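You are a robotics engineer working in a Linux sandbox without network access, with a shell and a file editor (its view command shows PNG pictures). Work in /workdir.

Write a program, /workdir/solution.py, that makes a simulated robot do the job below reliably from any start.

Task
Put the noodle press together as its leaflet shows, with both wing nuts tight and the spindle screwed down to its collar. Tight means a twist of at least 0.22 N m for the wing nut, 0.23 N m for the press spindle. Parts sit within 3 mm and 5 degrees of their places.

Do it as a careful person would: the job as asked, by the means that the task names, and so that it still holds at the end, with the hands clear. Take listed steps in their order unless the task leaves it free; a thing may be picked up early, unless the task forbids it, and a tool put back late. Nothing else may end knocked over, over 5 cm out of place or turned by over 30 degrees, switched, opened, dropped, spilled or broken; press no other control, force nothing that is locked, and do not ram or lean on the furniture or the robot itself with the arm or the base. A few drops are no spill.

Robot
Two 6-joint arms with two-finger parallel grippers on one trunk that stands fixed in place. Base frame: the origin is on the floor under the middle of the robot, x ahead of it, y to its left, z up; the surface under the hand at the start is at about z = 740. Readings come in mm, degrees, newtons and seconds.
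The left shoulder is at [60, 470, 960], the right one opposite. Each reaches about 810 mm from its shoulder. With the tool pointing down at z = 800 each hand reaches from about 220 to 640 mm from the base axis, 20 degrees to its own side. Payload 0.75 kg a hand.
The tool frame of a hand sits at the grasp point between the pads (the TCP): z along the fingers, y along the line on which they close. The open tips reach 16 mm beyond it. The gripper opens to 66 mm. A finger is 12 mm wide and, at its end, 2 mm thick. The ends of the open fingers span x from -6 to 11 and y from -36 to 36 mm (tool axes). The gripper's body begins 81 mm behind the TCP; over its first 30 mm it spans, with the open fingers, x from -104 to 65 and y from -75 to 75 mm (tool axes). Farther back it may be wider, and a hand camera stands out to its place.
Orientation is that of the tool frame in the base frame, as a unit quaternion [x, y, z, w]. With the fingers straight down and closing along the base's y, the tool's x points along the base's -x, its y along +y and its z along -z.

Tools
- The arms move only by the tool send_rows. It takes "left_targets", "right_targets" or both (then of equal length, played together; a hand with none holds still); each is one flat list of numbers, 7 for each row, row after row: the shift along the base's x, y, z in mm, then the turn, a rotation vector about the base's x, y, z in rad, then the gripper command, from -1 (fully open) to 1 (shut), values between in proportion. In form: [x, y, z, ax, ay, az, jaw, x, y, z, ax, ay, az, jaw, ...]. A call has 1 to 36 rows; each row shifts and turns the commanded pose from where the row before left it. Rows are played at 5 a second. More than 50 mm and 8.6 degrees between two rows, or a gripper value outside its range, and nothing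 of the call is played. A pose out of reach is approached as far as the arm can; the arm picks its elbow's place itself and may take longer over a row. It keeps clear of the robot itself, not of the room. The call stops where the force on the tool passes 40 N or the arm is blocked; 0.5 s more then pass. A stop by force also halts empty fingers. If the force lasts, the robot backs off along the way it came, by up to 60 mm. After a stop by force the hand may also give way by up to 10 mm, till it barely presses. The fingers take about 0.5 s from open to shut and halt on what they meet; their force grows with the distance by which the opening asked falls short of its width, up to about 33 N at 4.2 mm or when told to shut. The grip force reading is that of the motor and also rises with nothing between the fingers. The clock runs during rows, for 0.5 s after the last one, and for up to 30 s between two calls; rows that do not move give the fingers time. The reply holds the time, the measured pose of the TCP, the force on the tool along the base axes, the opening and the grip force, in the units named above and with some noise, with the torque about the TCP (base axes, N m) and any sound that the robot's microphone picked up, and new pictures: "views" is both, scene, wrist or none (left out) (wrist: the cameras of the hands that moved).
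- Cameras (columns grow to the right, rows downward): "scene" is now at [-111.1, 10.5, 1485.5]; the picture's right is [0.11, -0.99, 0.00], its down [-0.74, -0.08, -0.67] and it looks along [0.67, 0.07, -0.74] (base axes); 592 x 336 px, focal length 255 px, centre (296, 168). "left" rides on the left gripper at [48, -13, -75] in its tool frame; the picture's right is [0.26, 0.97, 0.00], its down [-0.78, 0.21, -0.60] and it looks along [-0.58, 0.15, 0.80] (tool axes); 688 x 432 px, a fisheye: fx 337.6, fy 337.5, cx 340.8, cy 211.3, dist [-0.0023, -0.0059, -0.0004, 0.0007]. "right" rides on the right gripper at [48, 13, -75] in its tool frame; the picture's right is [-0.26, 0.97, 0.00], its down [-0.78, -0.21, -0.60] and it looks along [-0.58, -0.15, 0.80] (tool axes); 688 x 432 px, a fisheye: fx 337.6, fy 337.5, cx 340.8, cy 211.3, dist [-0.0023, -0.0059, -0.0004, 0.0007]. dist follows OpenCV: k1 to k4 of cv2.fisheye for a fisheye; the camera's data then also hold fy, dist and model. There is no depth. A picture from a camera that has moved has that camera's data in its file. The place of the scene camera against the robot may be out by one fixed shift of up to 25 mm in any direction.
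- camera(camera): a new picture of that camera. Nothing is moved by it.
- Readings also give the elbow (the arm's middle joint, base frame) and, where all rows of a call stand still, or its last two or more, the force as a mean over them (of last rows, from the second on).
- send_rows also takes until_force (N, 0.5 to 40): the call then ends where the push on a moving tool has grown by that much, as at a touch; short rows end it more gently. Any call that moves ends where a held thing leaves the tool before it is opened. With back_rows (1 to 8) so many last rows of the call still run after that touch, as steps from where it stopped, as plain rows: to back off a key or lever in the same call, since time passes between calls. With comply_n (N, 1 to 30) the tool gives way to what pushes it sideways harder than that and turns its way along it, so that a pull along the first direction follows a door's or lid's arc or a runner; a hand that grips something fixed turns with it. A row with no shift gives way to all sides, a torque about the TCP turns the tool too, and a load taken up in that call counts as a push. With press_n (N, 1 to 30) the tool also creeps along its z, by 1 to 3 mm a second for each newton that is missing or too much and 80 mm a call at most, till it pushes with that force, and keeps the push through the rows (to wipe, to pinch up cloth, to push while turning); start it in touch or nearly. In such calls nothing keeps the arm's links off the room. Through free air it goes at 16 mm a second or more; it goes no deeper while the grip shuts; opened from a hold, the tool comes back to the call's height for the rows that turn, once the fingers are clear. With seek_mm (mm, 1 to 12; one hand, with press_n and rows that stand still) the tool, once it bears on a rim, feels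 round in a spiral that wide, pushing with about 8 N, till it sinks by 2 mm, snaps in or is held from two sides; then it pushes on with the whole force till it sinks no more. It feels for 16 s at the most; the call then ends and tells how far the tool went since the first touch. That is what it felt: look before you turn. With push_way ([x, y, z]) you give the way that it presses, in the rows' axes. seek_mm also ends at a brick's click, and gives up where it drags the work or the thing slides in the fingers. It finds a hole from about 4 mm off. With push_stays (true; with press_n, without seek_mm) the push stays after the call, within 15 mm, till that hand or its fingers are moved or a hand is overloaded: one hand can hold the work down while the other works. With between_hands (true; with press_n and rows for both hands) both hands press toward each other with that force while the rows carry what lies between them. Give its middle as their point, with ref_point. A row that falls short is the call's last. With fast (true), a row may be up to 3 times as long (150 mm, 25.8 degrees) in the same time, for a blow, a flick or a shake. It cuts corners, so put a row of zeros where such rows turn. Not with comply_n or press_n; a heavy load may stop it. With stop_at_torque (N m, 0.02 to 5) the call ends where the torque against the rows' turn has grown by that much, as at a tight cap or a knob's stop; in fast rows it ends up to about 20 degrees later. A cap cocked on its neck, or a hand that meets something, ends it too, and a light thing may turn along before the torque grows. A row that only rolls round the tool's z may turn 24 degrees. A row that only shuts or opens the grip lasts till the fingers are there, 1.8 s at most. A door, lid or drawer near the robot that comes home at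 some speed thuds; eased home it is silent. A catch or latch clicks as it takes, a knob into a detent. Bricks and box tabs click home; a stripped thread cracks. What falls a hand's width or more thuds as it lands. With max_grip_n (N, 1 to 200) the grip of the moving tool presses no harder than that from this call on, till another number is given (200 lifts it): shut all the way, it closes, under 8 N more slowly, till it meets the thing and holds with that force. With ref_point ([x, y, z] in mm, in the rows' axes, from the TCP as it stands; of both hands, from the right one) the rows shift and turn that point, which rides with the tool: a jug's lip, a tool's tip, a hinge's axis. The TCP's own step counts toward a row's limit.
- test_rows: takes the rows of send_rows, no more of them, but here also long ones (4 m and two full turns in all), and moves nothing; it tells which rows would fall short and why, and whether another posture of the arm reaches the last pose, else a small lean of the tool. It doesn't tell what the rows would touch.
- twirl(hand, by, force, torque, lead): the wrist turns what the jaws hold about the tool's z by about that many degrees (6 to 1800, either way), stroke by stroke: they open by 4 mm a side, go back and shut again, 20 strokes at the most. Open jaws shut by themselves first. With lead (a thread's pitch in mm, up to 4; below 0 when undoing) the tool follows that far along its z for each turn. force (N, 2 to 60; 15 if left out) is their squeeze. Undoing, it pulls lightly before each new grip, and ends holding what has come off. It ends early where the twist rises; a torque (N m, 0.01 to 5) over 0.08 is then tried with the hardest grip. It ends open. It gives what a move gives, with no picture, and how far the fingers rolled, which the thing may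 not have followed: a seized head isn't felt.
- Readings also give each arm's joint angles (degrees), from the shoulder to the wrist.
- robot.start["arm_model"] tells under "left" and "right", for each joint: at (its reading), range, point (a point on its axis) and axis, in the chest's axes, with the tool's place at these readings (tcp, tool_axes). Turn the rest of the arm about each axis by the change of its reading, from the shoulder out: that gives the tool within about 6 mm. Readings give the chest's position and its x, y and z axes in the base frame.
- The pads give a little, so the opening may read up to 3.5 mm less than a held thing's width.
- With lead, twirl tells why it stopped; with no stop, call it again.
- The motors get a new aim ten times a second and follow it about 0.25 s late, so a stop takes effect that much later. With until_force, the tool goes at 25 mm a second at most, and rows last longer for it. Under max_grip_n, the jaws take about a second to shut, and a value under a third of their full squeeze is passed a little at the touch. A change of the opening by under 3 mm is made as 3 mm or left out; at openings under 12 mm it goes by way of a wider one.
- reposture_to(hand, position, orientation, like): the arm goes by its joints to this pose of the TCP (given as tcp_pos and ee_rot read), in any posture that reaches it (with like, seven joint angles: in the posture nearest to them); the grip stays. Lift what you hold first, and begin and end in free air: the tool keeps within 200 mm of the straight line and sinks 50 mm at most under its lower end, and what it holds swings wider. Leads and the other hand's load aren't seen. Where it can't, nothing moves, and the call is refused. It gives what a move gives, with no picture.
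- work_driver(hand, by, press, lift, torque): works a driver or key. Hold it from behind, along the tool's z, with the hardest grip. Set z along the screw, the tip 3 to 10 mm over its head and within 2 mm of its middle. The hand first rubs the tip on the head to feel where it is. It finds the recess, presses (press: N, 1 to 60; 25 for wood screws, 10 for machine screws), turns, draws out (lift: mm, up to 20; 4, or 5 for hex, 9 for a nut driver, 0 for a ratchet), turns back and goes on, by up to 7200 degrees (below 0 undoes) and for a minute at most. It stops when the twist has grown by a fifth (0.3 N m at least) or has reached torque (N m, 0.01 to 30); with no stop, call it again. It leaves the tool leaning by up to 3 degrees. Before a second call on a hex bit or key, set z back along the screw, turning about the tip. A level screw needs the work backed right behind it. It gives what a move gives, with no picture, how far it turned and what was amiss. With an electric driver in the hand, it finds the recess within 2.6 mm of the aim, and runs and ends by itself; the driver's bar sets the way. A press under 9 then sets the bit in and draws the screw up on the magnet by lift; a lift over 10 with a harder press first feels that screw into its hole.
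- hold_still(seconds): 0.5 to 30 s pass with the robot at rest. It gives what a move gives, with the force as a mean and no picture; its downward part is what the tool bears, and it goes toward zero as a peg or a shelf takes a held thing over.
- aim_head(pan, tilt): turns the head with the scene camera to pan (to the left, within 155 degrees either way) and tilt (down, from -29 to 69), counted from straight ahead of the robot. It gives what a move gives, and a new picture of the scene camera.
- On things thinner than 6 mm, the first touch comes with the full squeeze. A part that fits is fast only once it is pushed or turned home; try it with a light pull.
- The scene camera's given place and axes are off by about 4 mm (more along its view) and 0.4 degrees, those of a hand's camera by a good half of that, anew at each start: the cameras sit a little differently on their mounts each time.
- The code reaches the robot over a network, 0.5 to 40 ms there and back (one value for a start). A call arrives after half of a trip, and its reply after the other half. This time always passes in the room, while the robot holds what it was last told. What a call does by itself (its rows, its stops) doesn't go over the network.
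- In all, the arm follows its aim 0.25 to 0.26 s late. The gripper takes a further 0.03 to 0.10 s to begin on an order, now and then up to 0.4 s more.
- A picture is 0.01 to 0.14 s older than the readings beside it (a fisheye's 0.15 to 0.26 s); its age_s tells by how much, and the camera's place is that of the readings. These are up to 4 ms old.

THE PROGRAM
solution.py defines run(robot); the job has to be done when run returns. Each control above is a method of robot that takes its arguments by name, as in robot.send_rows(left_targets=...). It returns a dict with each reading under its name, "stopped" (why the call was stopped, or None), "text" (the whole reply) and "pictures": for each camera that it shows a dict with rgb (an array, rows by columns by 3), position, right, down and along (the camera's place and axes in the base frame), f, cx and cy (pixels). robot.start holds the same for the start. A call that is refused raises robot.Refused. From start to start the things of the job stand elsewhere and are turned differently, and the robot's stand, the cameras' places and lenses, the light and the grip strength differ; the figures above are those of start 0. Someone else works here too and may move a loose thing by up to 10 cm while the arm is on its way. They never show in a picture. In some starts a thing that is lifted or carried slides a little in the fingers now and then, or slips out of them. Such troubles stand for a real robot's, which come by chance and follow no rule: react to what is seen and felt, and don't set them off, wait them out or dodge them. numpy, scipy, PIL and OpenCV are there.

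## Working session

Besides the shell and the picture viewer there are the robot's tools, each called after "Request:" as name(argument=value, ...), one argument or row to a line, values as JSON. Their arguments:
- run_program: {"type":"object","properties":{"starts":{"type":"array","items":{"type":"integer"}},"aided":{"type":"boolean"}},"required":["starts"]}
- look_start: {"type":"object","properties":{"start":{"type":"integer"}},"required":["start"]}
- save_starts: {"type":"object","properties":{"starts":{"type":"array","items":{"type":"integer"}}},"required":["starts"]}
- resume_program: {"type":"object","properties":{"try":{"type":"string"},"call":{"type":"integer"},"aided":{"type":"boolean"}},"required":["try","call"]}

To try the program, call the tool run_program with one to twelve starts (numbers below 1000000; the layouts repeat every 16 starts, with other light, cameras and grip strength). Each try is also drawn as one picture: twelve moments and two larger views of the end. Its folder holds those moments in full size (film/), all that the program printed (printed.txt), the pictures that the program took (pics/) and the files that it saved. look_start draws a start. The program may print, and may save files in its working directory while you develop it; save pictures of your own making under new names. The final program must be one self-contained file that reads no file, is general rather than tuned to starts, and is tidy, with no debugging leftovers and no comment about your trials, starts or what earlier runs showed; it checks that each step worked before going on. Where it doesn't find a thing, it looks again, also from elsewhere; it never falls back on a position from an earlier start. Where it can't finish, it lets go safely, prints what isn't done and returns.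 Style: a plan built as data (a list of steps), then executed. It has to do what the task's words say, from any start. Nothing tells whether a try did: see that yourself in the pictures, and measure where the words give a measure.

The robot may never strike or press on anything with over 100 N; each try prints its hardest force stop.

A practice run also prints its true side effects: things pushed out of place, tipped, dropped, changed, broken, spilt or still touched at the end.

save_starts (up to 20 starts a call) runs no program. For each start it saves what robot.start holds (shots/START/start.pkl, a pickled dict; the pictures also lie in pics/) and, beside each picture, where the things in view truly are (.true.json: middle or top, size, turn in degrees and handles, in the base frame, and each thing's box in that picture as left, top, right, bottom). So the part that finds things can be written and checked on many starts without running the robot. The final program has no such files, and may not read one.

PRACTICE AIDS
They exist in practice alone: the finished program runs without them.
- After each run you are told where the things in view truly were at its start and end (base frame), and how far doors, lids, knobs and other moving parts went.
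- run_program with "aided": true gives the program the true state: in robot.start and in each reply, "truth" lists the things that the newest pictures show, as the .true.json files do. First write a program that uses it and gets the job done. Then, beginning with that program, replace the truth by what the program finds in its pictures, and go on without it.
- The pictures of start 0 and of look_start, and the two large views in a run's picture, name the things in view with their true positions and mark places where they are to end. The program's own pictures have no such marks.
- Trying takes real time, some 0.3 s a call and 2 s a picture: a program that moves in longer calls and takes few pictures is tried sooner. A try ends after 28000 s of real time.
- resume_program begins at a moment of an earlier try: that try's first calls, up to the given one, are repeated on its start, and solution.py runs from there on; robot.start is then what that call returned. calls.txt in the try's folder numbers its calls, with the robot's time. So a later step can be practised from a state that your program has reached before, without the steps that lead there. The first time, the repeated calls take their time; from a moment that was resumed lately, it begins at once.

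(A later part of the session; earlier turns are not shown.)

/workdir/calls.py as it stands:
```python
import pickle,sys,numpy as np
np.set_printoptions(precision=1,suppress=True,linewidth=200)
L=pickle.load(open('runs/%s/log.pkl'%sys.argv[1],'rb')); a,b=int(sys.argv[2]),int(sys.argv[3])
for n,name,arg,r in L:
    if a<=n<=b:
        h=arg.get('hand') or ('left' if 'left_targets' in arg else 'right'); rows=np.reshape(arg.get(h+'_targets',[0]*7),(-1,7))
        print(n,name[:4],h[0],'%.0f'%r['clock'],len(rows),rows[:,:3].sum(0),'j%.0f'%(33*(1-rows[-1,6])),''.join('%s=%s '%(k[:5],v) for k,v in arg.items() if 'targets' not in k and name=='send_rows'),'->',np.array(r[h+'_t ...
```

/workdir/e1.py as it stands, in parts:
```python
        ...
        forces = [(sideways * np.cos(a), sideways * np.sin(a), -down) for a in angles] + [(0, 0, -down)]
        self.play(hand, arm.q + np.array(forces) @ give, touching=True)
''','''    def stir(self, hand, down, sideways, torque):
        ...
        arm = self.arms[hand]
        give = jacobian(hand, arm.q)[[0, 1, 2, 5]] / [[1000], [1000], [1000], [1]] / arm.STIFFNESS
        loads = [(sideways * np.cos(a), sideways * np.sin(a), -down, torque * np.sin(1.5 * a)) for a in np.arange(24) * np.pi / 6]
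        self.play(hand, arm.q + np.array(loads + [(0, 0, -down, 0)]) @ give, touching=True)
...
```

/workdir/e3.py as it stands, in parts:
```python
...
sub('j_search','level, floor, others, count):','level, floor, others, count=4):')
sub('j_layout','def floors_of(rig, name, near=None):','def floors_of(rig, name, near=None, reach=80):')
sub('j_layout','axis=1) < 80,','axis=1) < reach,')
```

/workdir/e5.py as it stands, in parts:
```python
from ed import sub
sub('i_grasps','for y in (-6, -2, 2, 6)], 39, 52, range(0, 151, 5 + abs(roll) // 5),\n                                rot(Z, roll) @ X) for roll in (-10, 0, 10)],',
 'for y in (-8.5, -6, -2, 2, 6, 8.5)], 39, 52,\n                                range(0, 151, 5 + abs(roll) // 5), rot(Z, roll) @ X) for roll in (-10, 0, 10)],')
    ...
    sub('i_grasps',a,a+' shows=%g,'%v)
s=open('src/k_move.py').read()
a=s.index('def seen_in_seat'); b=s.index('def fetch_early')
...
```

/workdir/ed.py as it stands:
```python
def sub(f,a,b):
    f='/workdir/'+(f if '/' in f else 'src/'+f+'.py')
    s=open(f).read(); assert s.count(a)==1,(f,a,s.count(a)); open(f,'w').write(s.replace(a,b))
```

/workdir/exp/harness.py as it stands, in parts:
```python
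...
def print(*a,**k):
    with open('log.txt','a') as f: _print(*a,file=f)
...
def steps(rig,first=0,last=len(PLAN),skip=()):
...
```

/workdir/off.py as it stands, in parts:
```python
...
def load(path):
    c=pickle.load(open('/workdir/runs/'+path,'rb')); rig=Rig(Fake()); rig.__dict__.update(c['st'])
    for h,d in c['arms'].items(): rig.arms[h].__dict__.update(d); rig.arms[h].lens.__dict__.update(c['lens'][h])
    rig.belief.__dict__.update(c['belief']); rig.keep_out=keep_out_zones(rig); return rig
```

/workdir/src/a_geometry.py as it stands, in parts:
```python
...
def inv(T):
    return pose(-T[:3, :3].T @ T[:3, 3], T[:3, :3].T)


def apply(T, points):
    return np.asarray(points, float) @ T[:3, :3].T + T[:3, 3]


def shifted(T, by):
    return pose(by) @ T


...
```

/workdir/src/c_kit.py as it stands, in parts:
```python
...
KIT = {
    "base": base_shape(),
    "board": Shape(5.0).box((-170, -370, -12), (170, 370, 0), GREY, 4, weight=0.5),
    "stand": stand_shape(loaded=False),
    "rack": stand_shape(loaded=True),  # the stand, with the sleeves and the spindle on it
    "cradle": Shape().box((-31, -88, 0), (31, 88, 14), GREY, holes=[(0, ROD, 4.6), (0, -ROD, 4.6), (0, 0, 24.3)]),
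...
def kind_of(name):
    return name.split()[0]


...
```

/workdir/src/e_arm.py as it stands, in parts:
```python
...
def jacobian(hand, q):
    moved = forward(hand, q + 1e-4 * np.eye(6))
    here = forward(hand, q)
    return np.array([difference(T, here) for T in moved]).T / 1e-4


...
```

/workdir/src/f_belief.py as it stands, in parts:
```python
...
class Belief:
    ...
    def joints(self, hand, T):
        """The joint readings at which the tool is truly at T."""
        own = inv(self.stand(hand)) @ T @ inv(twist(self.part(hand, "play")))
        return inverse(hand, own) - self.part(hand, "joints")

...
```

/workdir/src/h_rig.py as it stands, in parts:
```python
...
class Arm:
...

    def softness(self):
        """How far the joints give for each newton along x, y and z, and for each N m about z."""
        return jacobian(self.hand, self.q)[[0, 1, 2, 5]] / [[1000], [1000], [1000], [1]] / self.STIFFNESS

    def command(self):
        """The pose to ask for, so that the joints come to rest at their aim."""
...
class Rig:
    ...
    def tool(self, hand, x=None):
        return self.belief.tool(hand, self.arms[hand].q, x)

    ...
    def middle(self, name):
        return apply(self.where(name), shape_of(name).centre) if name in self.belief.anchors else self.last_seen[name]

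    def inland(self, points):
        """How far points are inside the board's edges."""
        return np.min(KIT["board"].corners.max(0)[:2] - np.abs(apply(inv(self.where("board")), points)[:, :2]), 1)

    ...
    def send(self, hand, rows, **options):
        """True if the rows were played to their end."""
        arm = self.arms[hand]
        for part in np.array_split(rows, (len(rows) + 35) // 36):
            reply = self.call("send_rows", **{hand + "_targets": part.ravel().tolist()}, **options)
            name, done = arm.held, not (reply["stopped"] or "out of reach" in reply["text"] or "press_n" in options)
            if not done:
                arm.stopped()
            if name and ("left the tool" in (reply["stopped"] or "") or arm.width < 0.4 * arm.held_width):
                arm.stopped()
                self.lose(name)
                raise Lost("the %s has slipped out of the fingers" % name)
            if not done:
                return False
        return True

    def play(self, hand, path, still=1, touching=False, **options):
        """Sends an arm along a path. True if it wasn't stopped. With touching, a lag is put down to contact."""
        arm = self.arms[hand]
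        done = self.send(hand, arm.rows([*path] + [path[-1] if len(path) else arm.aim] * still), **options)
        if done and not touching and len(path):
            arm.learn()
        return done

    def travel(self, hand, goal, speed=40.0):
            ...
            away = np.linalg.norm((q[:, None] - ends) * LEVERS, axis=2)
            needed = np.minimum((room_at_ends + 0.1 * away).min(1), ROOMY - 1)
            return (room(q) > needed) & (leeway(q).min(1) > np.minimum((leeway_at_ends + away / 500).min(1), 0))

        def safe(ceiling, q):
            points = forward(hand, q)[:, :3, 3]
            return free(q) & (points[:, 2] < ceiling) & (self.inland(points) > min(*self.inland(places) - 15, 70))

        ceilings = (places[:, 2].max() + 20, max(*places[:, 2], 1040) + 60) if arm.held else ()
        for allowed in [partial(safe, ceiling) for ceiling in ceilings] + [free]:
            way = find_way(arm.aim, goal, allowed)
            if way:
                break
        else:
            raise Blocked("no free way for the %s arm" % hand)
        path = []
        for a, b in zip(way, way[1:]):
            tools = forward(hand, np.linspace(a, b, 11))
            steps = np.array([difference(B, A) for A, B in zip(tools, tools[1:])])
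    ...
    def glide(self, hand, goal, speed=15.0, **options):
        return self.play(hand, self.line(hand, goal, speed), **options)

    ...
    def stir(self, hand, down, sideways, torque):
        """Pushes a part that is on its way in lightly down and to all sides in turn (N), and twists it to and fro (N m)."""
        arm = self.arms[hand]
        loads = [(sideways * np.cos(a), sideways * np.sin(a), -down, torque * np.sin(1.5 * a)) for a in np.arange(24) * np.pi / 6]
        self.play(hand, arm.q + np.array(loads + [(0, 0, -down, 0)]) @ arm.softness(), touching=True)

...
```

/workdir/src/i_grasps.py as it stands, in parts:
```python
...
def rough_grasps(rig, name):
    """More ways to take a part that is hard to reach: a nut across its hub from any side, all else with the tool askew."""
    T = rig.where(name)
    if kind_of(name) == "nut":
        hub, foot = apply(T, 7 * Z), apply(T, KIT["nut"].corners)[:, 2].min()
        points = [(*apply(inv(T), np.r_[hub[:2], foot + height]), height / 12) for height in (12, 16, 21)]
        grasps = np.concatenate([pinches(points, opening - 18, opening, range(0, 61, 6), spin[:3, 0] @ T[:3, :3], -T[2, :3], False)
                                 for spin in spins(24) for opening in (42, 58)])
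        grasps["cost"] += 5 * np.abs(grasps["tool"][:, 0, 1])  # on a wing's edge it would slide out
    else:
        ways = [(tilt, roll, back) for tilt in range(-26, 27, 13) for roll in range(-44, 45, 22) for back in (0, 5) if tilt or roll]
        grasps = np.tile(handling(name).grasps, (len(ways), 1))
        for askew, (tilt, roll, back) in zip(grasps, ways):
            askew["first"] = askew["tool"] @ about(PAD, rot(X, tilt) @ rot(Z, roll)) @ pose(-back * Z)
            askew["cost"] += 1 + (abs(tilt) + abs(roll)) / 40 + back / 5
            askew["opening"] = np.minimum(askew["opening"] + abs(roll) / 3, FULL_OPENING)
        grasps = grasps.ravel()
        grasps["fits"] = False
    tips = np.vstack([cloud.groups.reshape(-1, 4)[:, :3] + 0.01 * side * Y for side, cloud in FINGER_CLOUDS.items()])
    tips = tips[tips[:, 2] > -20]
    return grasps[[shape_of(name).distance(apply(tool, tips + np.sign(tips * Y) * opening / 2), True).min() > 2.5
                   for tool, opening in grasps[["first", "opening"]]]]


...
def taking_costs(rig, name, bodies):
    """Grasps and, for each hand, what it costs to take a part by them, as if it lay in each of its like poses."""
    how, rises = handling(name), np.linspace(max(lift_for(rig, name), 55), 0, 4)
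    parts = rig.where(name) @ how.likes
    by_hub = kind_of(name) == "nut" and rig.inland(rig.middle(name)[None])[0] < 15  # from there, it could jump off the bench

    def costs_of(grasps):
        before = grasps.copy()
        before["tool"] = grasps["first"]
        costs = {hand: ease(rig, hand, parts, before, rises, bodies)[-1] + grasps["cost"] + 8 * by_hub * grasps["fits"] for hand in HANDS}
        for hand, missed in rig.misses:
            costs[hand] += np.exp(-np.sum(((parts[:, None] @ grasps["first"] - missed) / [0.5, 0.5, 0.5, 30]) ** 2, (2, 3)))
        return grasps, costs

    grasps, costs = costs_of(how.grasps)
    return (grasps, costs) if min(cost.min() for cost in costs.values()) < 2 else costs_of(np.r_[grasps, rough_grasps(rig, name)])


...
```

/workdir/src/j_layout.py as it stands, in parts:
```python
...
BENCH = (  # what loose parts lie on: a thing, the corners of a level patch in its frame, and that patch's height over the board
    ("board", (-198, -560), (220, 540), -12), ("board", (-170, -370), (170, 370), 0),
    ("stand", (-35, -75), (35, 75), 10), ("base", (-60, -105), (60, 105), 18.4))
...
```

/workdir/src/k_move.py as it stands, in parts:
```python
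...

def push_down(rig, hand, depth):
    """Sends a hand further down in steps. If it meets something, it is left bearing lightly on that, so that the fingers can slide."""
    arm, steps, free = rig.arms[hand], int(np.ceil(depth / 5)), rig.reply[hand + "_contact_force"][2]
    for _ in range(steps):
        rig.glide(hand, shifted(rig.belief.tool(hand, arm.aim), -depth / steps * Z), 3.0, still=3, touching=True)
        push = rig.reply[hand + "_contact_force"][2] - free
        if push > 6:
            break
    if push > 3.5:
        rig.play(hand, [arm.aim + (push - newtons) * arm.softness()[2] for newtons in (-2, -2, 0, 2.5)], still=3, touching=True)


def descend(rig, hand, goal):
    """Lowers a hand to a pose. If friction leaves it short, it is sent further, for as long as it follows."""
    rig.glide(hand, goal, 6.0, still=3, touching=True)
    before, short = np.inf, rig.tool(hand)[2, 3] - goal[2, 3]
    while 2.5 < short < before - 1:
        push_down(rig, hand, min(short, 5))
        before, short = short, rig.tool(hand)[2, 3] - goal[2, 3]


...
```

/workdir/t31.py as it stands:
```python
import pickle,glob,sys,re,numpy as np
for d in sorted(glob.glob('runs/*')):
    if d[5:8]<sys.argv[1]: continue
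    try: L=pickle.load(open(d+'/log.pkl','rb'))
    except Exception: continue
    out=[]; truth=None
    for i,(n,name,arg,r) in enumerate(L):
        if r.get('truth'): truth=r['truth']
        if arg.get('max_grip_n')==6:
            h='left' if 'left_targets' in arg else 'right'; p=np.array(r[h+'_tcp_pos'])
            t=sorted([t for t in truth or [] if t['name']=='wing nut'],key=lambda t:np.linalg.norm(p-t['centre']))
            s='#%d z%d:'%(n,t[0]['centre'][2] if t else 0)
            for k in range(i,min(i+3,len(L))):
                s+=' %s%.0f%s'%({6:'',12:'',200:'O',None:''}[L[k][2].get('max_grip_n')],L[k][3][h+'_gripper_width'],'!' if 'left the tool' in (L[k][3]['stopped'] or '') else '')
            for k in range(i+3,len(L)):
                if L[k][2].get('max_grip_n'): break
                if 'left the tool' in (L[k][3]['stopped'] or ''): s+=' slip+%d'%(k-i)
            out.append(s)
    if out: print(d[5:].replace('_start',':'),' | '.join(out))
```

Request:
run_program(
  starts=[114,131,117,123,126,111],
  aided=true,
)

```text
start 114: the program ran to its end; ended at 1154 s after 367 calls; force stops 0; side effects: press nut2 on the floor; picture: runs/055_start114/film.png
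truly, at the start (base frame, mm): cradle plate middle [342.0, 290.0, 759.0], turned -90.0 degrees; noodle die middle [578.0, 184.0, 764.0], turned 144.0 degrees; press barrel middle [572.0, 295.0, 789.0], turned -90.0 degrees; piston middle [512.0, 365.0, 781.0], turned -90.0 degrees; spacer sleeve middle [527.0, -157.0, 807.0], turned -90.0 degrees; spacer sleeve middle [527.0, -207.0, 807.0], turned -90.0 degrees; cross bar middle [432.0, 290.0, 760.0], turned -90.0 degrees; wing nut middle [589.0, -24.0, 760.0], turned -71.0 degrees; wing nut middle [292.0, -44.0, 760.0], turned 84.0 degrees; press spindle middle [527.0, -265.0, 803.0], turned 0.0 degrees; press base middle [457.0, 40.0, 857.0], turned -90.0 degrees; noodle press board middle [457.0, 40.0, 746.0], turned -90.0 degrees; drying stand middle [527.0, -215.0, 775.0], turned -90.0 degrees
truly, at the end (base frame, mm): cradle plate middle [342.0, 290.0, 759.0], turned -90.0 degrees; noodle die middle [578.0, 184.0, 764.0], turned 144.0 degrees; press barrel middle [572.0, 295.0, 789.0], turned -90.0 degrees; piston middle [512.0, 365.0, 781.0], turned -90.0 degrees; spacer sleeve middle [527.0, -157.0, 807.0], turned -90.0 degrees; spacer sleeve middle [527.0, -207.0, 807.0], turned -90.0 degrees; cross bar middle [432.0, 290.0, 760.0], turned -90.0 degrees; wing nut middle [589.0, -24.0, 760.0], turned -71.0 degrees; press spindle middle [527.0, -265.0, 803.0], turned 0.0 degrees; drying stand middle [527.0, -215.0, 775.0], turned -90.0 degrees; press base middle [457.0, 40.0, 857.0], turned -90.0 degrees; noodle press board middle [457.0, 40.0, 746.0], turned -90.0 degrees; noodle press leaflet middle [780.0, 26.0, 873.0], turned -92.0 degrees; staff t-shirt middle [624.0, 572.0, 784.0], its own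 corners (two of the hem, then the upper outer ends) [[530.0, 564.0, 744.0], [635.0, 591.0, 742.0], [544.0, 443.0, 752.0], [554.0, 632.0, 741.0]], the middle of its top edge [735.0, 540.0, 745.0], 12% lying open
sim s by step 0:18 1:54 
OoOfOoOfF
real 1504 s, cpu 213, calls 367, 514 MB

start 131: the program ran to its end; ended at 1161 s after 406 calls; force stops 0; side effects: none; picture: runs/055_start131/film.png
truly, at the start (base frame, mm): cradle plate middle [276.0, 287.0, 759.0], turned -110.0 degrees; noodle die middle [256.0, -68.0, 764.0], turned 1.0 degrees; press barrel middle [443.0, 227.0, 789.0], turned -15.0 degrees; piston middle [438.0, 337.0, 781.0], turned 103.0 degrees; spacer sleeve middle [477.0, -207.0, 807.0], turned -90.0 degrees; spacer sleeve middle [477.0, -257.0, 807.0], turned -90.0 degrees; cross bar middle [375.0, 318.0, 760.0], turned 86.0 degrees; wing nut middle [221.0, 31.0, 748.0], turned -109.0 degrees; wing nut middle [394.0, -243.0, 761.0], turned -118.0 degrees; press spindle middle [477.0, -315.0, 803.0], turned 0.0 degrees; press base middle [407.0, -10.0, 857.0], turned -90.0 degrees; noodle press board middle [407.0, -10.0, 746.0], turned -90.0 degrees; drying stand middle [477.0, -265.0, 775.0], turned -90.0 degrees; noodle press leaflet middle [722.0, -21.0, 873.0], turned -91.0 degrees
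truly, at the end (base frame, mm): cradle plate middle [276.0, 287.0, 759.0], turned -110.0 degrees; noodle die middle [256.0, -68.0, 764.0], turned 1.0 degrees; press barrel middle [443.0, 227.0, 789.0], turned -15.0 degrees; piston middle [438.0, 337.0, 781.0], turned 103.0 degrees; spacer sleeve middle [477.0, -207.0, 807.0], turned -90.0 degrees; spacer sleeve middle [477.0, -257.0, 807.0], turned -90.0 degrees; cross bar middle [375.0, 318.0, 760.0], turned 86.0 degrees; wing nut middle [232.0, 29.0, 752.0], turned 100.0 degrees; wing nut middle [395.0, -240.0, 760.0], turned -118.0 degrees; press spindle middle [477.0, -315.0, 803.0], turned 0.0 degrees; drying stand middle [477.0, -265.0, 775.0], turned -90.0 degrees; staff t-shirt middle [574.0, 522.0, 784.0], its own corners (two of the hem, then the upper outer ends) [[480.0, 514.0, 744.0], [585.0, 541.0, 742.0], [494.0, 393.0, 752.0], [504.0, 582.0, 741.0]], the middle of its top edge [685.0, 490.0, 745.0], 12% lying open
sim s by step 0:20 1:96 
FFOoOoFOoOffo
real 1505 s, cpu 209, calls 406, 372 MB

start 117: the program ran to its end; ended at 1056 s after 358 calls; force stops 0; side effects: none; picture: runs/055_start117/film.png
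truly, at the start (base frame, mm): cradle plate middle [292.0, 140.0, 759.0], turned -90.0 degrees; noodle die middle [467.0, 70.0, 764.0], turned -90.0 degrees; press barrel middle [526.0, 224.0, 789.0], turned 179.0 degrees; piston middle [430.0, 303.0, 769.0], turned -20.0 degrees; spacer sleeve middle [477.0, -307.0, 807.0], turned -90.0 degrees; spacer sleeve middle [477.0, -357.0, 807.0], turned -90.0 degrees; cross bar middle [362.0, 159.0, 760.0], turned -95.0 degrees; wing nut middle [228.0, -178.0, 750.0], turned 0.0 degrees; wing nut middle [374.0, -344.0, 761.0], turned -167.0 degrees; press spindle middle [477.0, -415.0, 803.0], turned 0.0 degrees; press base middle [407.0, -110.0, 857.0], turned -90.0 degrees; noodle press board middle [407.0, -110.0, 746.0], turned -90.0 degrees; drying stand middle [477.0, -365.0, 775.0], turned -90.0 degrees; noodle press leaflet middle [721.0, -92.0, 873.0], turned -89.0 degrees
truly, at the end (base frame, mm): cradle plate middle [292.0, 140.0, 759.0], turned -90.0 degrees; noodle die middle [467.0, 70.0, 764.0], turned -90.0 degrees; press barrel middle [526.0, 224.0, 789.0], turned 179.0 degrees; piston middle [430.0, 303.0, 769.0], turned -20.0 degrees; spacer sleeve middle [477.0, -307.0, 807.0], turned -90.0 degrees; spacer sleeve middle [477.0, -357.0, 807.0], turned -90.0 degrees; cross bar middle [362.0, 159.0, 760.0], turned -95.0 degrees; wing nut middle [208.0, 4.0, 748.0], turned -116.0 degrees; wing nut middle [230.0, -16.0, 752.0], turned 86.0 degrees; press spindle middle [477.0, -415.0, 803.0], turned 0.0 degrees; press base middle [407.0, -110.0, 857.0], turned -90.0 degrees; noodle press board middle [407.0, -110.0, 746.0], turned -90.0 degrees; staff t-shirt middle [574.0, 422.0, 784.0], its own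 corners (two of the hem, then the upper outer ends) [[480.0, 414.0, 744.0], [584.0, 441.0, 742.0], [493.0, 293.0, 752.0], [504.0, 482.0, 741.0]], the middle of its top edge [685.0, 390.0, 745.0], 12% lying open; folded staff t-shirt middle [407.0, 681.0, 769.0], turned -89.0 degrees; folded staff t-shirt middle [402.0, 675.0, 750.0], turned -91.0 degrees; drying stand middle [477.0, -365.0, 775.0], turned -90.0 degrees
sim s by step 0:19 1:54 
OoFOoOoFOofXo
real 1501 s, cpu 257, calls 358, 446 MB

start 123: the program ran to its end; ended at 1104 s after 380 calls; force stops 0; side effects: press nut2 on the floor; picture: runs/055_start123/film.png
truly, at the start (base frame, mm): cradle plate middle [323.0, 373.0, 759.0], turned 95.0 degrees; noodle die middle [304.0, 92.0, 764.0], turned -161.0 degrees; press barrel middle [568.0, 408.0, 789.0], turned -42.0 degrees; piston middle [397.0, 515.0, 760.0], turned -176.0 degrees; spacer sleeve middle [527.0, -107.0, 807.0], turned -90.0 degrees; spacer sleeve middle [527.0, -157.0, 807.0], turned -90.0 degrees; cross bar middle [432.0, 340.0, 760.0], turned -90.0 degrees; wing nut middle [427.0, -45.0, 761.0], turned 176.0 degrees; wing nut middle [281.0, -47.0, 750.0], turned 60.0 degrees; press spindle middle [527.0, -215.0, 803.0], turned 0.0 degrees; staff t-shirt middle [624.0, 622.0, 784.0], its own corners (two of the hem, then the upper outer ends) [[530.0, 614.0, 744.0], [635.0, 641.0, 742.0], [544.0, 493.0, 752.0], [554.0, 682.0, 741.0]], the middle of its top edge [735.0, 590.0, 745.0], 12% lying open; press base middle [457.0, 90.0, 857.0], turned -90.0 degrees; noodle press board middle [457.0, 90.0, 746.0], turned -90.0 degrees
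truly, at the end (base frame, mm): cradle plate middle [323.0, 373.0, 759.0], turned 95.0 degrees; noodle die middle [304.0, 92.0, 764.0], turned -161.0 degrees; press barrel middle [568.0, 408.0, 789.0], turned -42.0 degrees; piston middle [397.0, 515.0, 760.0], turned -176.0 degrees; spacer sleeve middle [527.0, -107.0, 807.0], turned -90.0 degrees; spacer sleeve middle [527.0, -157.0, 807.0], turned -90.0 degrees; cross bar middle [432.0, 340.0, 760.0], turned -90.0 degrees; wing nut middle [430.0, -46.0, 760.0], turned 176.0 degrees; press spindle middle [527.0, -215.0, 803.0], turned 0.0 degrees; drying stand middle [527.0, -165.0, 775.0], turned -90.0 degrees; press base middle [457.0, 90.0, 857.0], turned -90.0 degrees
sim s by step 0:17 1:93 
OoOoFFFOoOoF
real 1508 s, cpu 254, calls 380, 450 MB

start 126: the program ran to its end; ended at 1108 s after 390 calls; force stops 0; side effects: none; picture: runs/055_start126/film.png
truly, at the start (base frame, mm): cradle plate middle [385.0, 322.0, 759.0], turned -85.0 degrees; noodle die middle [326.0, 77.0, 760.0], turned -18.0 degrees; press barrel middle [531.0, 398.0, 777.0], turned -179.0 degrees; piston middle [622.0, 334.0, 781.0], turned 162.0 degrees; spacer sleeve middle [577.0, -207.0, 807.0], turned -90.0 degrees; spacer sleeve middle [577.0, -257.0, 807.0], turned -90.0 degrees; cross bar middle [554.0, 266.0, 760.0], turned 81.0 degrees; wing nut middle [460.0, -389.0, 750.0], turned 97.0 degrees; wing nut middle [399.0, -45.0, 761.0], turned -86.0 degrees; press spindle middle [577.0, -315.0, 803.0], turned 0.0 degrees; press base middle [507.0, -10.0, 857.0], turned -90.0 degrees; noodle press board middle [507.0, -10.0, 746.0], turned -90.0 degrees; drying stand middle [577.0, -265.0,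 775.0], turned -90.0 degrees; staff t-shirt middle [674.0, 522.0, 784.0], its own corners (two of the hem, then the upper outer ends) [[580.0, 514.0, 744.0], [685.0, 541.0, 742.0], [594.0, 393.0, 752.0], [604.0, 582.0, 741.0]], the middle of its top edge [785.0, 490.0, 745.0], 12% lying open
truly, at the end (base frame, mm): cradle plate middle [385.0, 322.0, 759.0], turned -85.0 degrees; noodle die middle [325.0, 77.0, 760.0], turned -17.0 degrees; press barrel middle [531.0, 398.0, 777.0], turned -179.0 degrees; piston middle [622.0, 334.0, 781.0], turned 162.0 degrees; spacer sleeve middle [577.0, -207.0, 807.0], turned -90.0 degrees; spacer sleeve middle [577.0, -257.0, 807.0], turned -90.0 degrees; cross bar middle [554.0, 266.0, 760.0], turned 81.0 degrees; wing nut middle [303.0, 189.0, 748.0], turned -101.0 degrees; wing nut middle [399.0, -42.0, 760.0], turned -86.0 degrees; press spindle middle [577.0, -315.0, 803.0], turned 0.0 degrees; drying stand middle [577.0, -265.0, 775.0], turned -90.0 degrees
sim s by step 0:20 1:100 
solution.py:2880: RuntimeWarning: invalid value encountered in arcsin
  s='T%d #%d inl%.0f z%.0f up%.0f roll%+.0f | c%.1f fits%d o%.0f h%.0f tilt%.0f skew%.0f'%(k,DEV['n'],inl,rig.middle(name)[2],angle_between(T[:3,2],Z),90-angle_between(T[:3,0],Z),plan.cost,plan.grasp['fits'],plan.grasp['opening'],apply(G,PAD)[2]-apply(T,KIT['nut'].corners)[:,2].min(),angle_between(G[:3,2],-Z),np.degrees(np.arcsin(abs(g[0,1]))))
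OoOoOoOoOoFOo
real 1504 s, cpu 241, calls 390, 389 MB

start 111: the program ran to its end; ended at 1083 s after 388 calls; force stops 0; side effects: none; picture: runs/055_start111/film.png
truly, at the start (base frame, mm): cradle plate middle [292.0, 339.0, 759.0], turned -99.0 degrees; noodle die middle [241.0, 171.0, 764.0], turned -30.0 degrees; press barrel middle [491.0, 299.0, 789.0], turned -90.0 degrees; piston middle [472.0, 369.0, 781.0], turned -135.0 degrees; spacer sleeve middle [477.0, -157.0, 807.0], turned -90.0 degrees; spacer sleeve middle [477.0, -207.0, 807.0], turned -90.0 degrees; cross bar middle [382.0, 290.0, 760.0], turned -90.0 degrees; wing nut middle [224.0, -36.0, 749.0], turned 63.0 degrees; wing nut middle [282.0, 85.0, 761.0], turned 101.0 degrees; press spindle middle [477.0, -265.0, 803.0], turned 0.0 degrees; press base middle [407.0, 40.0, 857.0], turned -90.0 degrees; noodle press board middle [407.0, 40.0, 746.0], turned -90.0 degrees; drying stand middle [477.0, -215.0, 775.0], turned -90.0 degrees; noodle press leaflet middle [730.0, 10.0, 873.0], turned -101.0 degrees; staff t-shirt middle [574.0, 572.0, 784.0], its own corners (two of the hem, then the upper outer ends) [[480.0, 564.0, 744.0], [585.0, 591.0, 742.0], [494.0, 443.0, 752.0], [504.0, 632.0, 741.0]], the middle of its top edge [685.0, 540.0, 745.0], 12% lying open
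truly, at the end (base frame, mm): cradle plate middle [292.0, 339.0, 759.0], turned -99.0 degrees; noodle die middle [241.0, 171.0, 764.0], turned -30.0 degrees; press barrel middle [491.0, 299.0, 789.0], turned -90.0 degrees; piston middle [472.0, 369.0, 781.0], turned -135.0 degrees; spacer sleeve middle [479.0, -156.0, 807.0], turned -90.0 degrees; spacer sleeve middle [479.0, -206.0, 807.0], turned -90.0 degrees; cross bar middle [382.0, 290.0, 760.0], turned -90.0 degrees; wing nut middle [223.0, -60.0, 748.0], turned -72.0 degrees; wing nut middle [281.0, 88.0, 760.0], turned 101.0 degrees; press spindle middle [479.0, -264.0, 803.0], turned 0.0 degrees; press base middle [407.0, 40.0, 857.0], turned -90.0 degrees; noodle press board middle [407.0, 40.0, 746.0], turned -90.0 degrees; drying stand middle [479.0, -214.0, 775.0], turned -90.0 degrees; staff t-shirt middle [574.0, 572.0, 784.0], its own corners (two of the hem, then the upper outer ends) [[480.0, 564.0, 744.0], [585.0, 591.0, 742.0], [494.0, 443.0, 752.0], [504.0, 632.0, 741.0]], the middle of its top edge [685.0, 540.0, 745.0], 12% lying open
sim s by step 0:19 1:57 
OoOoFOoOoFOoOoF
real 1502 s, cpu 193, calls 388, 304 MB
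```

```bash
cd /workdir; for r in 114 131 117 123 126 111; do echo $r; grep TRIAL runs/055_start$r/log.txt | grep -v " inl[0-9][0-9][0-9] .*OK\| inl[2-9][0-9] .*OK" | cut -c7-110 | sed 's/the nut [a-z]*//; s/fits0 //; s/the fingers//; s/ | c[0-9.]*//;s/ z7[0-9]*//'; done; python3 t31.py 055 | sed 's/ z7[0-9]*:/:/g; s/#[0-9]*: \(40\|39\) 39 39/T/g; s/#[0-9]*: 1[234] 1[234] 1[1234]/H/g; s/ | / /g'
```

```text
114
T0 #27 inl4 up91 roll-19 o42 h12 tilt18 skew7 w12 OK
T2 #78 inl-9 up89 roll-24 o42 h16 tilt18 skew3 w16 OK
T3 #103 inl36 up90 roll-19 fits1 o52 h17 tilt48 skew80 w39 FAIL  has slipped ou
T4 #188 inl5 up148 roll+21 o42 h21 tilt0 skew1 w20 OK
T6 #245 inl-11 up84 roll+22 o42 h16 tilt24 skew5 w12 OK
T7 #270 inl35 up91 roll-19 fits1 o52 h17 tilt9 skew80 w39 FAIL  has slipped out
T8 #298 inl13 up90 roll+19 o42 h12 tilt12 skew7 FAIL  has slipped out 
131
T0 #32 inl-18 up121 roll+1 o42 h21 tilt6 skew57 FAIL  has slipped out o
T1 #67 inl-18 up126 roll+1 o42 h21 tilt42 skew16 FAIL  missed 
T2 #93 inl-16 up126 roll+0 o42 h21 tilt30 skew26 w12 OK
T4 #144 inl-14 up90 roll+21 o42 h21 tilt12 skew10 w12 OK
T6 #194 inl-19 up0 roll+0 o42 h21 tilt42 skew36 FAIL  missed 
T7 #217 inl-17 up0 roll+0 o42 h21 tilt30 skew1 w3 OK
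T9 #279 inl-28 up89 roll+20 o58 h21 tilt30 skew42 w21 OK
T10 #303 inl69 up91 roll+18 fits1 o52 h17 tilt29 skew80 FAIL  missed 
T11 #324 inl64 up91 roll+18 fits1 o52 h17 tilt35 skew80 w39 FAIL  has slipped ou
117
T0 #27 inl-10 up90 roll+22 o42 h16 tilt6 skew1 w13 OK
T2 #76 inl-9 up81 roll+22 o42 h21 tilt30 skew3 FAIL  missed 
T3 #99 inl-9 up81 roll+21 o42 h21 tilt24 skew3 w12 OK
T5 #151 inl2 up91 roll+20 o42 h16 tilt18 skew5 w12 OK
T7 #198 inl-21 up0 roll+0 o42 h21 tilt48 skew27 FAIL  missed 
T8 #221 inl-16 up10 roll-10 o42 h21 tilt24 skew11 w16 OK
 FAIL  is nowhere to be 
123
T0 #32 inl-7 up79 roll+24 o42 h21 tilt0 skew2 w12 OK
T2 #85 inl-27 up90 roll-15 o42 h16 tilt0 skew6 w14 OK
T4 #134 inl-14 up0 roll-0 o42 h21 tilt48 skew14 FAIL  has slipped out o
T5 #161 inl-15 up0 roll+0 o42 h21 tilt36 skew8 FAIL  missed 
T6 #183 inl-15 up0 roll+0 o42 h21 tilt6 skew8 FAIL  missed 
T7 #207 inl-15 up0 roll+0 o42 h21 tilt6 skew6 w3 OK
T9 #268 inl-28 up91 roll-19 o42 h21 tilt0 skew7 w12 OK
T11 #319 inl-15 up89 roll+19 o42 h16 tilt0 skew11 w21 FAIL  has slipped ou
126
T0 #34 inl-10 up89 roll+26 fits1 o52 h18 tilt31 skew80 w39 OK
T2 #83 inl-13 up84 roll+22 o42 h21 tilt18 skew2 w12 OK
T4 #131 inl-11 up86 roll-23 o42 h21 tilt24 skew2 w12 OK
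T6 #180 inl-15 up0 roll+0 o42 h21 tilt6 skew15 w3 OK
T8 #229 inl-15 up16 roll-15 o42 h19 tilt32 skew6 w17 OK
T10 #275 inl-15 up0 roll-0 o42 h21 tilt18 skew35 FAIL  missed 
T11 #297 inl-14 up0 roll-0 o42 h21 tilt12 skew28 w3 OK
111
T0 #28 inl-14 up89 roll+20 o42 h21 tilt42 skew18 w12 OK
T2 #83 inl0 up89 roll-23 o42 h21 tilt18 skew2 w12 OK
T4 #132 inl-14 up88 roll+19 o42 h21 tilt24 skew58 FAIL  has slipped out 
T5 #158 inl-18 up89 roll+18 o42 h21 tilt24 skew9 w12 OK
T7 #207 inl2 up89 roll-21 o42 h16 tilt18 skew5 w19 OK
T9 #255 inl-25 up90 roll+0 o42 h21 tilt48 skew37 FAIL  is not where it 
T10 #270 inl-26 up126 roll+1 o58 h16 tilt18 skew82 w40 OK
T12 #322 inl-9 up85 roll-20 o42 h21 tilt30 skew45 w12 OK
T14 #373 inl-14 up90 roll+0 o42 h21 tilt48 skew41 FAIL  is not where it 
055:111 H T #93: 15 15 12 T #143: 19 0! 0 H T #217: 19 19 19 T #282: 40 40 40 T H T
055:114 H T #89: 16 16 16 T slip+3 #204: 20 20 20 T H T slip+3 #310: 12 12 0!
055:117 H T #88: 0 0 42 H T H T #209: 0 0 42 #234: 16 16 16 T T
055:123 H T #95: 15 14 14 T #145: 4 4 0! #171: 0 0 42 #195: 0 0 42 #219: 4 3 3 T H T #329: 21 21 0!
055:126 T T H T H T #191: 3 3 3 T #239: 17 17 17 T #286: 0 0 42 #310: 3 3 3 T
055:131 #49: 34 14! 0 #80: 0 0 42 H T H T #205: 0 0 42 #227: 3 3 3 T #291: 21 21 21 #314: 18 52 O52 T slip+4 T
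```

```bash
cd /workdir && for x in "114 305 312" "123 324 331" "114 116 119" "114 283 286" "131 336 341" "111 138 144"; do set -- $x; echo $1; python3 calls.py 055_start$1 $2 $3 | cut -c1-140 | sed 's/stopped in//; s/send //'; done
```

```text
114
305 r 919 8 [  1.6   4.1 -12.1] j42  -> [299.2  22.  777.3] F [-5 -7  2] w 42.0 
306 r 921 7 [-1.9 -3.3 -6.9] j42  -> [298.6  21.8 773.8] F [0 1 2] w 42.0 
307 r 923 7 [ 0.1  0.  -3.4] j42  -> [298.2  21.  769.4] F [-2 -6  4] w 42.0 
308 r 925 7 [ 0.2  0.1 -3.4] j42  -> [298.3  21.2 769.3] F [ -6 -10   8] w 41.7 
309 r 927 7 [-0.2  2.5  5. ] j42  -> [299.4  24.8 772.5] F [0 0 2] w 42.0 
310 r 930 3 [ 0.2  5.4 10.7] j0 max_g=6  -> [298.7  24.5 770.8] F [ 5  8 -1] w 11.9 
311 r 931 3 [-0.7 -0.2 -1.7] j0 max_g=12  -> [298.9  25.3 770.8] F [4 7 0] w 11.9 
312 r 933 6 [ 1.6  3.3 40.5] j0  -> [297.7  25.5 800.7] F [-2 -2  0] w 0.0  row 6 (right hand): the held thing left
123
324 l 887 10 [-0.8  1.2 -4.6] j42  -> [276.4 285.6 779.3] F [ 0 -1  2] w 42.0 
325 l 889 7 [  0.2   0.7 -10.3] j42  -> [276.9 286.  769.7] F [ 1 -2  4] w 42.0 
326 l 891 7 [ 0.2  0.  -3.4] j42  -> [276.1 286.4 765.6] F [ 0 -1  2] w 42.0 
327 l 893 7 [ 0.1  0.  -3.4] j42  -> [276.2 286.4 762.8] F [1 0 3] w 42.0 
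328 l 895 7 [ 0.   0.1 -3.5] j42  -> [276.4 286.3 759.5] F [0 0 6] w 42.0 
329 l 898 3 [ 3.9 -1.7  3.8] j0 max_g=6  -> [276.2 287.  759.3] F [-1  0  0] w 20.6 
330 l 900 6 [ 3.2 -0.9 33.9] j0  -> [276.8 288.1 789.4] F [ 0  0 -4] w 20.6 
331 l 904 30 [  60.8 -198.1   45.1] j0  -> [303.4 201.  828.3] F [ 0  0 -1] w 0.0  row 17 (left hand): the held thing left
114
116 r 334 7 [ 0.   0.  -3.5] j52  -> [331.9  -8.8 773.1] F [-3 -4  7] w 51.9 
117 r 336 7 [-2.8 -2.1 -1.2] j52  -> [331.8  -8.6 773.2] F [0 0 6] w 51.8 
118 r 338 3 [0. 0. 0.] j0 max_g=6  -> [330.4  -8.3 772.3] F [-1  0  5] w 39.3 
119 r 339 3 [0. 0. 0.] j0 max_g=12  -> [330.4  -8.3 772.3] F [0 1 5] w 39.0 
114
283 l 840 6 [ 7.2 -4.9 47.5] j0  -> [323.8   3.  800.8] F [ 0  0 -4] w 39.2 
284 l 843 17 [-54.9  51.6  12.2] j0  -> [292.1  33.9 814.9] F [ 1 -2  0] w 8.7  row 11 (left hand): the held thing left
285 l 848 19 [ 18.9 395.2 237.2] j0  -> [ 315.1  424.2 1059.1] F [ 4 -2  2] w 0.0 
286 l 851 12 [  31.1 -242.   -92.8] j66  -> [343.3 186.9 962.9] F [-6  3  0] w 66.0 
131
336 r 945 3 [0. 0. 0.] j0 max_g=12  -> [ 299.6 -147.7  777.9] F [1 2 2] w 38.9 
337 r 947 6 [ 0.7  3.  37.2] j0  -> [ 299.2 -147.7  807.4] F [ 1  4 -5] w 38.9 
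338 r 952 24 [-18.8 -53.   -1.8] j0  -> [ 280.8 -198.7  809.3] F [ 2  5 -4] w 38.9 
339 r 957 24 [-47.5  20.4   3.1] j0  -> [ 267.6 -174.7  831.5] F [-2 -1  0] w 16.5  row 19 (right hand): the held thing lef
340 r 963 29 [  48.6 -254.8  233.1] j0  -> [ 316.8 -426.  1060.2] F [ 0  1 -3] w 0.0 
341 r 968 17 [-15.8 342.5 -68.3] j66  -> [301.4 -89.1 991.6] F [-4 -5  0] w 65.7 
111
138 r 414 6 [ 4.   3.4 -3.2] j42  -> [ 233.3 -173.5  771.5] F [-3 -3  2] w 42.0 
139 r 415 7 [ 0.1  0.  -3.5] j42  -> [ 234.  -173.3  767.4] F [-2 -3  2] w 41.8 
140 r 417 7 [ 0.1  0.  -3.5] j42  -> [ 233.1 -173.1  765.4] F [-4 -2  4] w 41.8 
141 r 419 7 [ 0.1 -0.1 -3.5] j42  -> [ 232.9 -173.   764.9] F [-4 -3 13] w 42.0 
142 r 421 7 [-5.4  0.1  4.1] j42  -> [ 231.  -169.7  766.3] F [0 2 2] w 42.0 
143 r 424 3 [1.2 3.9 4.2] j0 max_g=6  -> [ 230.6 -169.8  766.7] F [-1  0  1] w 19.1 
144 r 426 6 [ 1.2  2.5 35.8] j0  -> [ 229.4 -170.   789.5] F [-1  0  0] w 0.0  row 4 (right hand): the held thing left
```

```bash
cd /workdir && cat > t34.py <<'E'
import pickle,glob,sys,re,numpy as np
for d in sorted(glob.glob('runs/%s*'%sys.argv[1])):
    L=pickle.load(open(d+'/log.pkl','rb')); out=[]
    for i,(n,name,arg,r) in enumerate(L):
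        if arg.get('max_grip_n')==6:
            h='left' if 'left_targets' in arg else 'right'
            z=lambda k:L[k][3][h+'_tcp_pos'][2]; F=lambda k:L[k][3][h+'_contact_force'][2]
            rows=np.reshape(L[i-1][2][h+'_targets'],(-1,7))
            if abs(rows[-1,6]-(1-2*52/66))<0.01:
                rel=rows[0,2]>2
                out.append(('%.1f/%.1f'%(z(i-1)-z(i-2),z(i)-z(i-2)) if rel else 'F%.0f,dz%.0f'%(F(i-1),z(i-2)-z(i-1)))+('' if r[h+'_gripper_width']>38 else '(miss)'))
    print(d[-3:],' '.join(out))
E
python3 t34.py 055; python3 calls.py 055_start131 308 315 | cut -c1-140
```

```text
111 0.1/-0.5 0.8/-0.1 0.1/-0.2 0.2/-0.8 -0.1/-0.6 -0.1/-1.0
114 F7,dz0 0.1/-0.8 F4,dz1 0.5/-0.5
117 -0.2/-1.1 F3,dz0 -0.1/-1.3 F4,dz2 0.5/-0.1
123 F4,dz2 F6,dz0 F2,dz3 1.2/-0.7
126 1.0/1.1 F4,dz1 0.2/-0.5 F6,dz0 F2,dz3 F2,dz4 F4,dz4
131 F5,dz1 F5,dz1 F2,dz4 6.3/5.8(miss) 2.6/2.0 1.2/-0.4
308 send r 879 10 [ 3.4 -1.6 -5.1] j52  -> [ 299.1 -158.3  791.9] F [1 2 3] w 52.1 
309 send r 881 7 [-0.9  6.9 -7.6] j52  -> [ 299.8 -159.5  780.5] F [-1 -4  4] w 52.1 
310 send r 883 7 [ 0.  -0.1 -3.6] j52  -> [ 299.  -159.   777.6] F [-1 -4  2] w 52.1 
311 send r 885 7 [ 0.   0.  -3.5] j52  -> [ 299.  -158.7  775.5] F [-4 -5  6] w 51.8 
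312 send r 887 7 [-0.1  0.  -3.5] j52  -> [ 299.2 -157.9  775.3] F [ -6 -10  17] w 50.8 
313 send r 889 7 [5.  1.4 8. ] j52  -> [ 305.7 -151.6  781.6] F [1 2 3] w 52.1 
314 send r 893 3 [0. 0. 0.] j0 max_g=6  -> [ 306.3 -152.4  781.1] F [2 0 3] w 17.8 
315 send r 895 3 [3.4 2.8 4.4] j52  -> [ 306.1 -152.5  781. ] F [-1  0  1] w 51.8 
```

```bash
cd /workdir && python3 - <<'E'
from ed import sub
s=open('src/k_move.py').read(); a=s.index('def push_down('); b=s.index('def descend(')
s=s[:a]+'''def push_down(rig, hand, depth):
    """Sends a hand further down in steps. If it meets something, it is left bearing lightly on that, so that the fingers can slide."""
    start, height, free = rig.belief.tool(hand, rig.arms[hand].aim), rig.tool(hand)[2, 3], rig.reply[hand + "_contact_force"][2]
    for down in np.linspace(0, depth, 1 + int(np.ceil(depth / 5)))[1:]:
        rig.glide(hand, shifted(start, -down * Z), 3.0, still=3, touching=True)
        push = rig.reply[hand + "_contact_force"][2] - free
        if push > 6:
            break
    if push > 3.5:
        down -= np.clip(down + rig.tool(hand)[2, 3] - height, 0, down) * (1 - 2.5 / push)
        path = rig.belief.joints(hand, np.array([shifted(start, (rise - down) * Z) for rise in (3, 3, 1.5, 0)]))
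        rig.play(hand, path, still=3, touching=True)


'''+s[b:]
open('src/k_move.py','w').write(s)
sub('h_rig','''    def softness(self):
        """How far the joints give for each newton along x, y and z, and for each N m about z."""
        return jacobian(self.hand, self.q)[[0, 1, 2, 5]] / [[1000], [1000], [1000], [1]] / self.STIFFNESS

''','')
sub('h_rig','''        loads = [(sideways''','''        give = jacobian(hand, arm.q)[[0, 1, 2, 5]] / [[1000], [1000], [1000], [1]] / arm.STIFFNESS
        loads = [(sideways''')
sub('h_rig',' @ arm.softness(), touching',' @ give, touching')
sub('i_grasps','''    by_hub = kind_of(name) == "nut" and rig.inland(rig.middle(name)[None])[0] < 15  # from there, it could jump off the bench
''','''    beside_board = rig.inland(rig.middle(name)[None])[0] < 0
    by_hub = kind_of(name) == "nut" and beside_board and abs(parts[0, 2, 2]) < 0.3  # taken by its wings, it could jump off the table
''')
sub('i_grasps','''        hub, foot = apply(T, 7 * Z), apply(T, KIT["nut"].corners)[:, 2].min()
        points = [(*apply(inv(T), np.r_[hub[:2], foot + height]), height / 12) for height in (12, 16, 21)]
''','''        hub, foot = apply(T, 7 * Z), apply(T, KIT["nut"].corners)[:, 2].min()
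        heights = (12, 16) if T[2, 2] > 0.97 else (12, 16, 21)
        points = [(*apply(inv(T), np.r_[hub[:2], foot + height]), height / 12) for height in heights]
''')
sub('j_layout','(-198, -560)','(-210, -560)')
sub('h_rig','''            return free(q) & (points[:, 2] < ceiling) & (self.inland(points) > min(*self.inland(places) - 15, 70))
''','''            inland = self.inland(places) - 15 + 0.6 * cdist(points[:, :2], places[:, :2])
            return free(q) & (points[:, 2] < ceiling) & (self.inland(points) > np.minimum(inland.min(1), margin))
''')
sub('h_rig','def safe(ceiling, q):','def safe(ceiling, margin, q):')
sub('h_rig','''        ceilings = (places[:, 2].max() + 20, max(*places[:, 2], 1040) + 60) if arm.held else ()
        for allowed in [partial(safe, ceiling) for ceiling in ceilings] + [free]:
''','''        low, high = places[:, 2].max() + 20, max(*places[:, 2], 1040) + 60
        bounds = ((low, 70), (low, 35), (high, 70)) if arm.held else ()
        for allowed in [partial(safe, *bound) for bound in bounds] + [free]:
''')
E
sed -n 52,122p src/g_room.py
```

```text
def hand_bodies(tool, opening):
    return [(PALM, tool)] + [(FINGERS[side], tool @ pose(side * opening / 2 * Y)) for side in (1, -1)]


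def hand_clearance(forearms, tools, opening, bodies):
    """The room that the fingers have, and the room that the rest of the arm has."""
    apart = np.zeros_like(tools)
    apart[:, :3, 3] = tools[:, :3, 1] * np.reshape(opening, (-1, 1)) / 2
    gaps = [FINGER_CLOUDS[side].clearance(tools + side * apart, bodies) for side in (1, -1)]
    return np.array([np.minimum(*gaps), np.minimum(PALM_CLOUD.clearance(tools, bodies), FOREARM_CLOUD.clearance(forearms, bodies))])


def leeway(q):
    """How far postures are from a stretched elbow, a straight or folded wrist, and the joints' limits: 0 is too near, 1 is ample."""
    degrees = np.degrees(q)
    block_inward = np.maximum(np.cos(q[..., 5]) * -1, 0)
    return np.stack([(degrees[..., 2] - 29) / 20, (degrees[..., 4] - 14) / 20, (120 - 22 * block_inward - degrees[..., 4]) / 12,
                     (np.degrees(np.minimum(q - JOINT_LOW, JOINT_HIGH - q)) / [20, 6, 20, 20, 20, 20]).min(-1) - 0.15], -1)


def strain(q):
    """How awkward postures are: 0 at ease, infinite where they mustn't be used."""
    room = leeway(q)
    return np.where(room.min(-1) < 0, np.inf, np.sum(np.maximum(1 - room, 0) ** 2, -1))


LEVERS = np.array([500, 500, 400, 150, 200, 80.0])  # about how many mm a joint moves the hand for each radian


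def stretch(a, b, step=10.0):
    """Postures on the straight way from a to b in joint space."""
    return np.linspace(a, b, 2 + int(np.linalg.norm((b - a) * LEVERS) / step))


def find_way(start, goal, free):
    """Postures to pass on the way from start to goal, or None. free(postures) tells which are allowed."""
    if free(stretch(start, goal)).all():
        return [start, goal]
    random = np.random.default_rng(0)
    trees = [[(start, None)], [(goal, None)]]

    def grow(tree, target):
        k = np.argmin(np.linalg.norm((np.array([node[0] for node in tree]) - target) * LEVERS, axis=1))
        way = stretch(tree[k][0], target)
        ok = free(way)
        last = len(way) - 1 if ok.all() else np.argmin(ok) - 2
        if last > 0:
            tree.append((way[last], k))
        return tree[-1][0] if last > 0 else None, ok.all()

    def branch(tree):
        way, k = [], len(tree) - 1
        while k is not None:
            way.append(tree[k][0])
            k = tree[k][1]
        return way

    for turn in range(400):
        raised = np.radians([0, -12, 0, 0, 0, 0])
        target = start + random.random() * (goal - start) + raised + random.normal(size=6) * (60 + turn) / LEVERS
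        reached, _ = grow(trees[turn % 2], target)
        if reached is not None and grow(trees[1 - turn % 2], reached)[1]:
            way = branch(trees[0])[::-1] + branch(trees[1])[1:]
            short = [way[0]]
            while len(way) > 1:
                k = next(k for k in range(len(way) - 1, 0, -1) if k == 1 or free(stretch(way[0], way[k])).all())
                way = way[k:]
                short.append(way[0])
            return short
    return None
```

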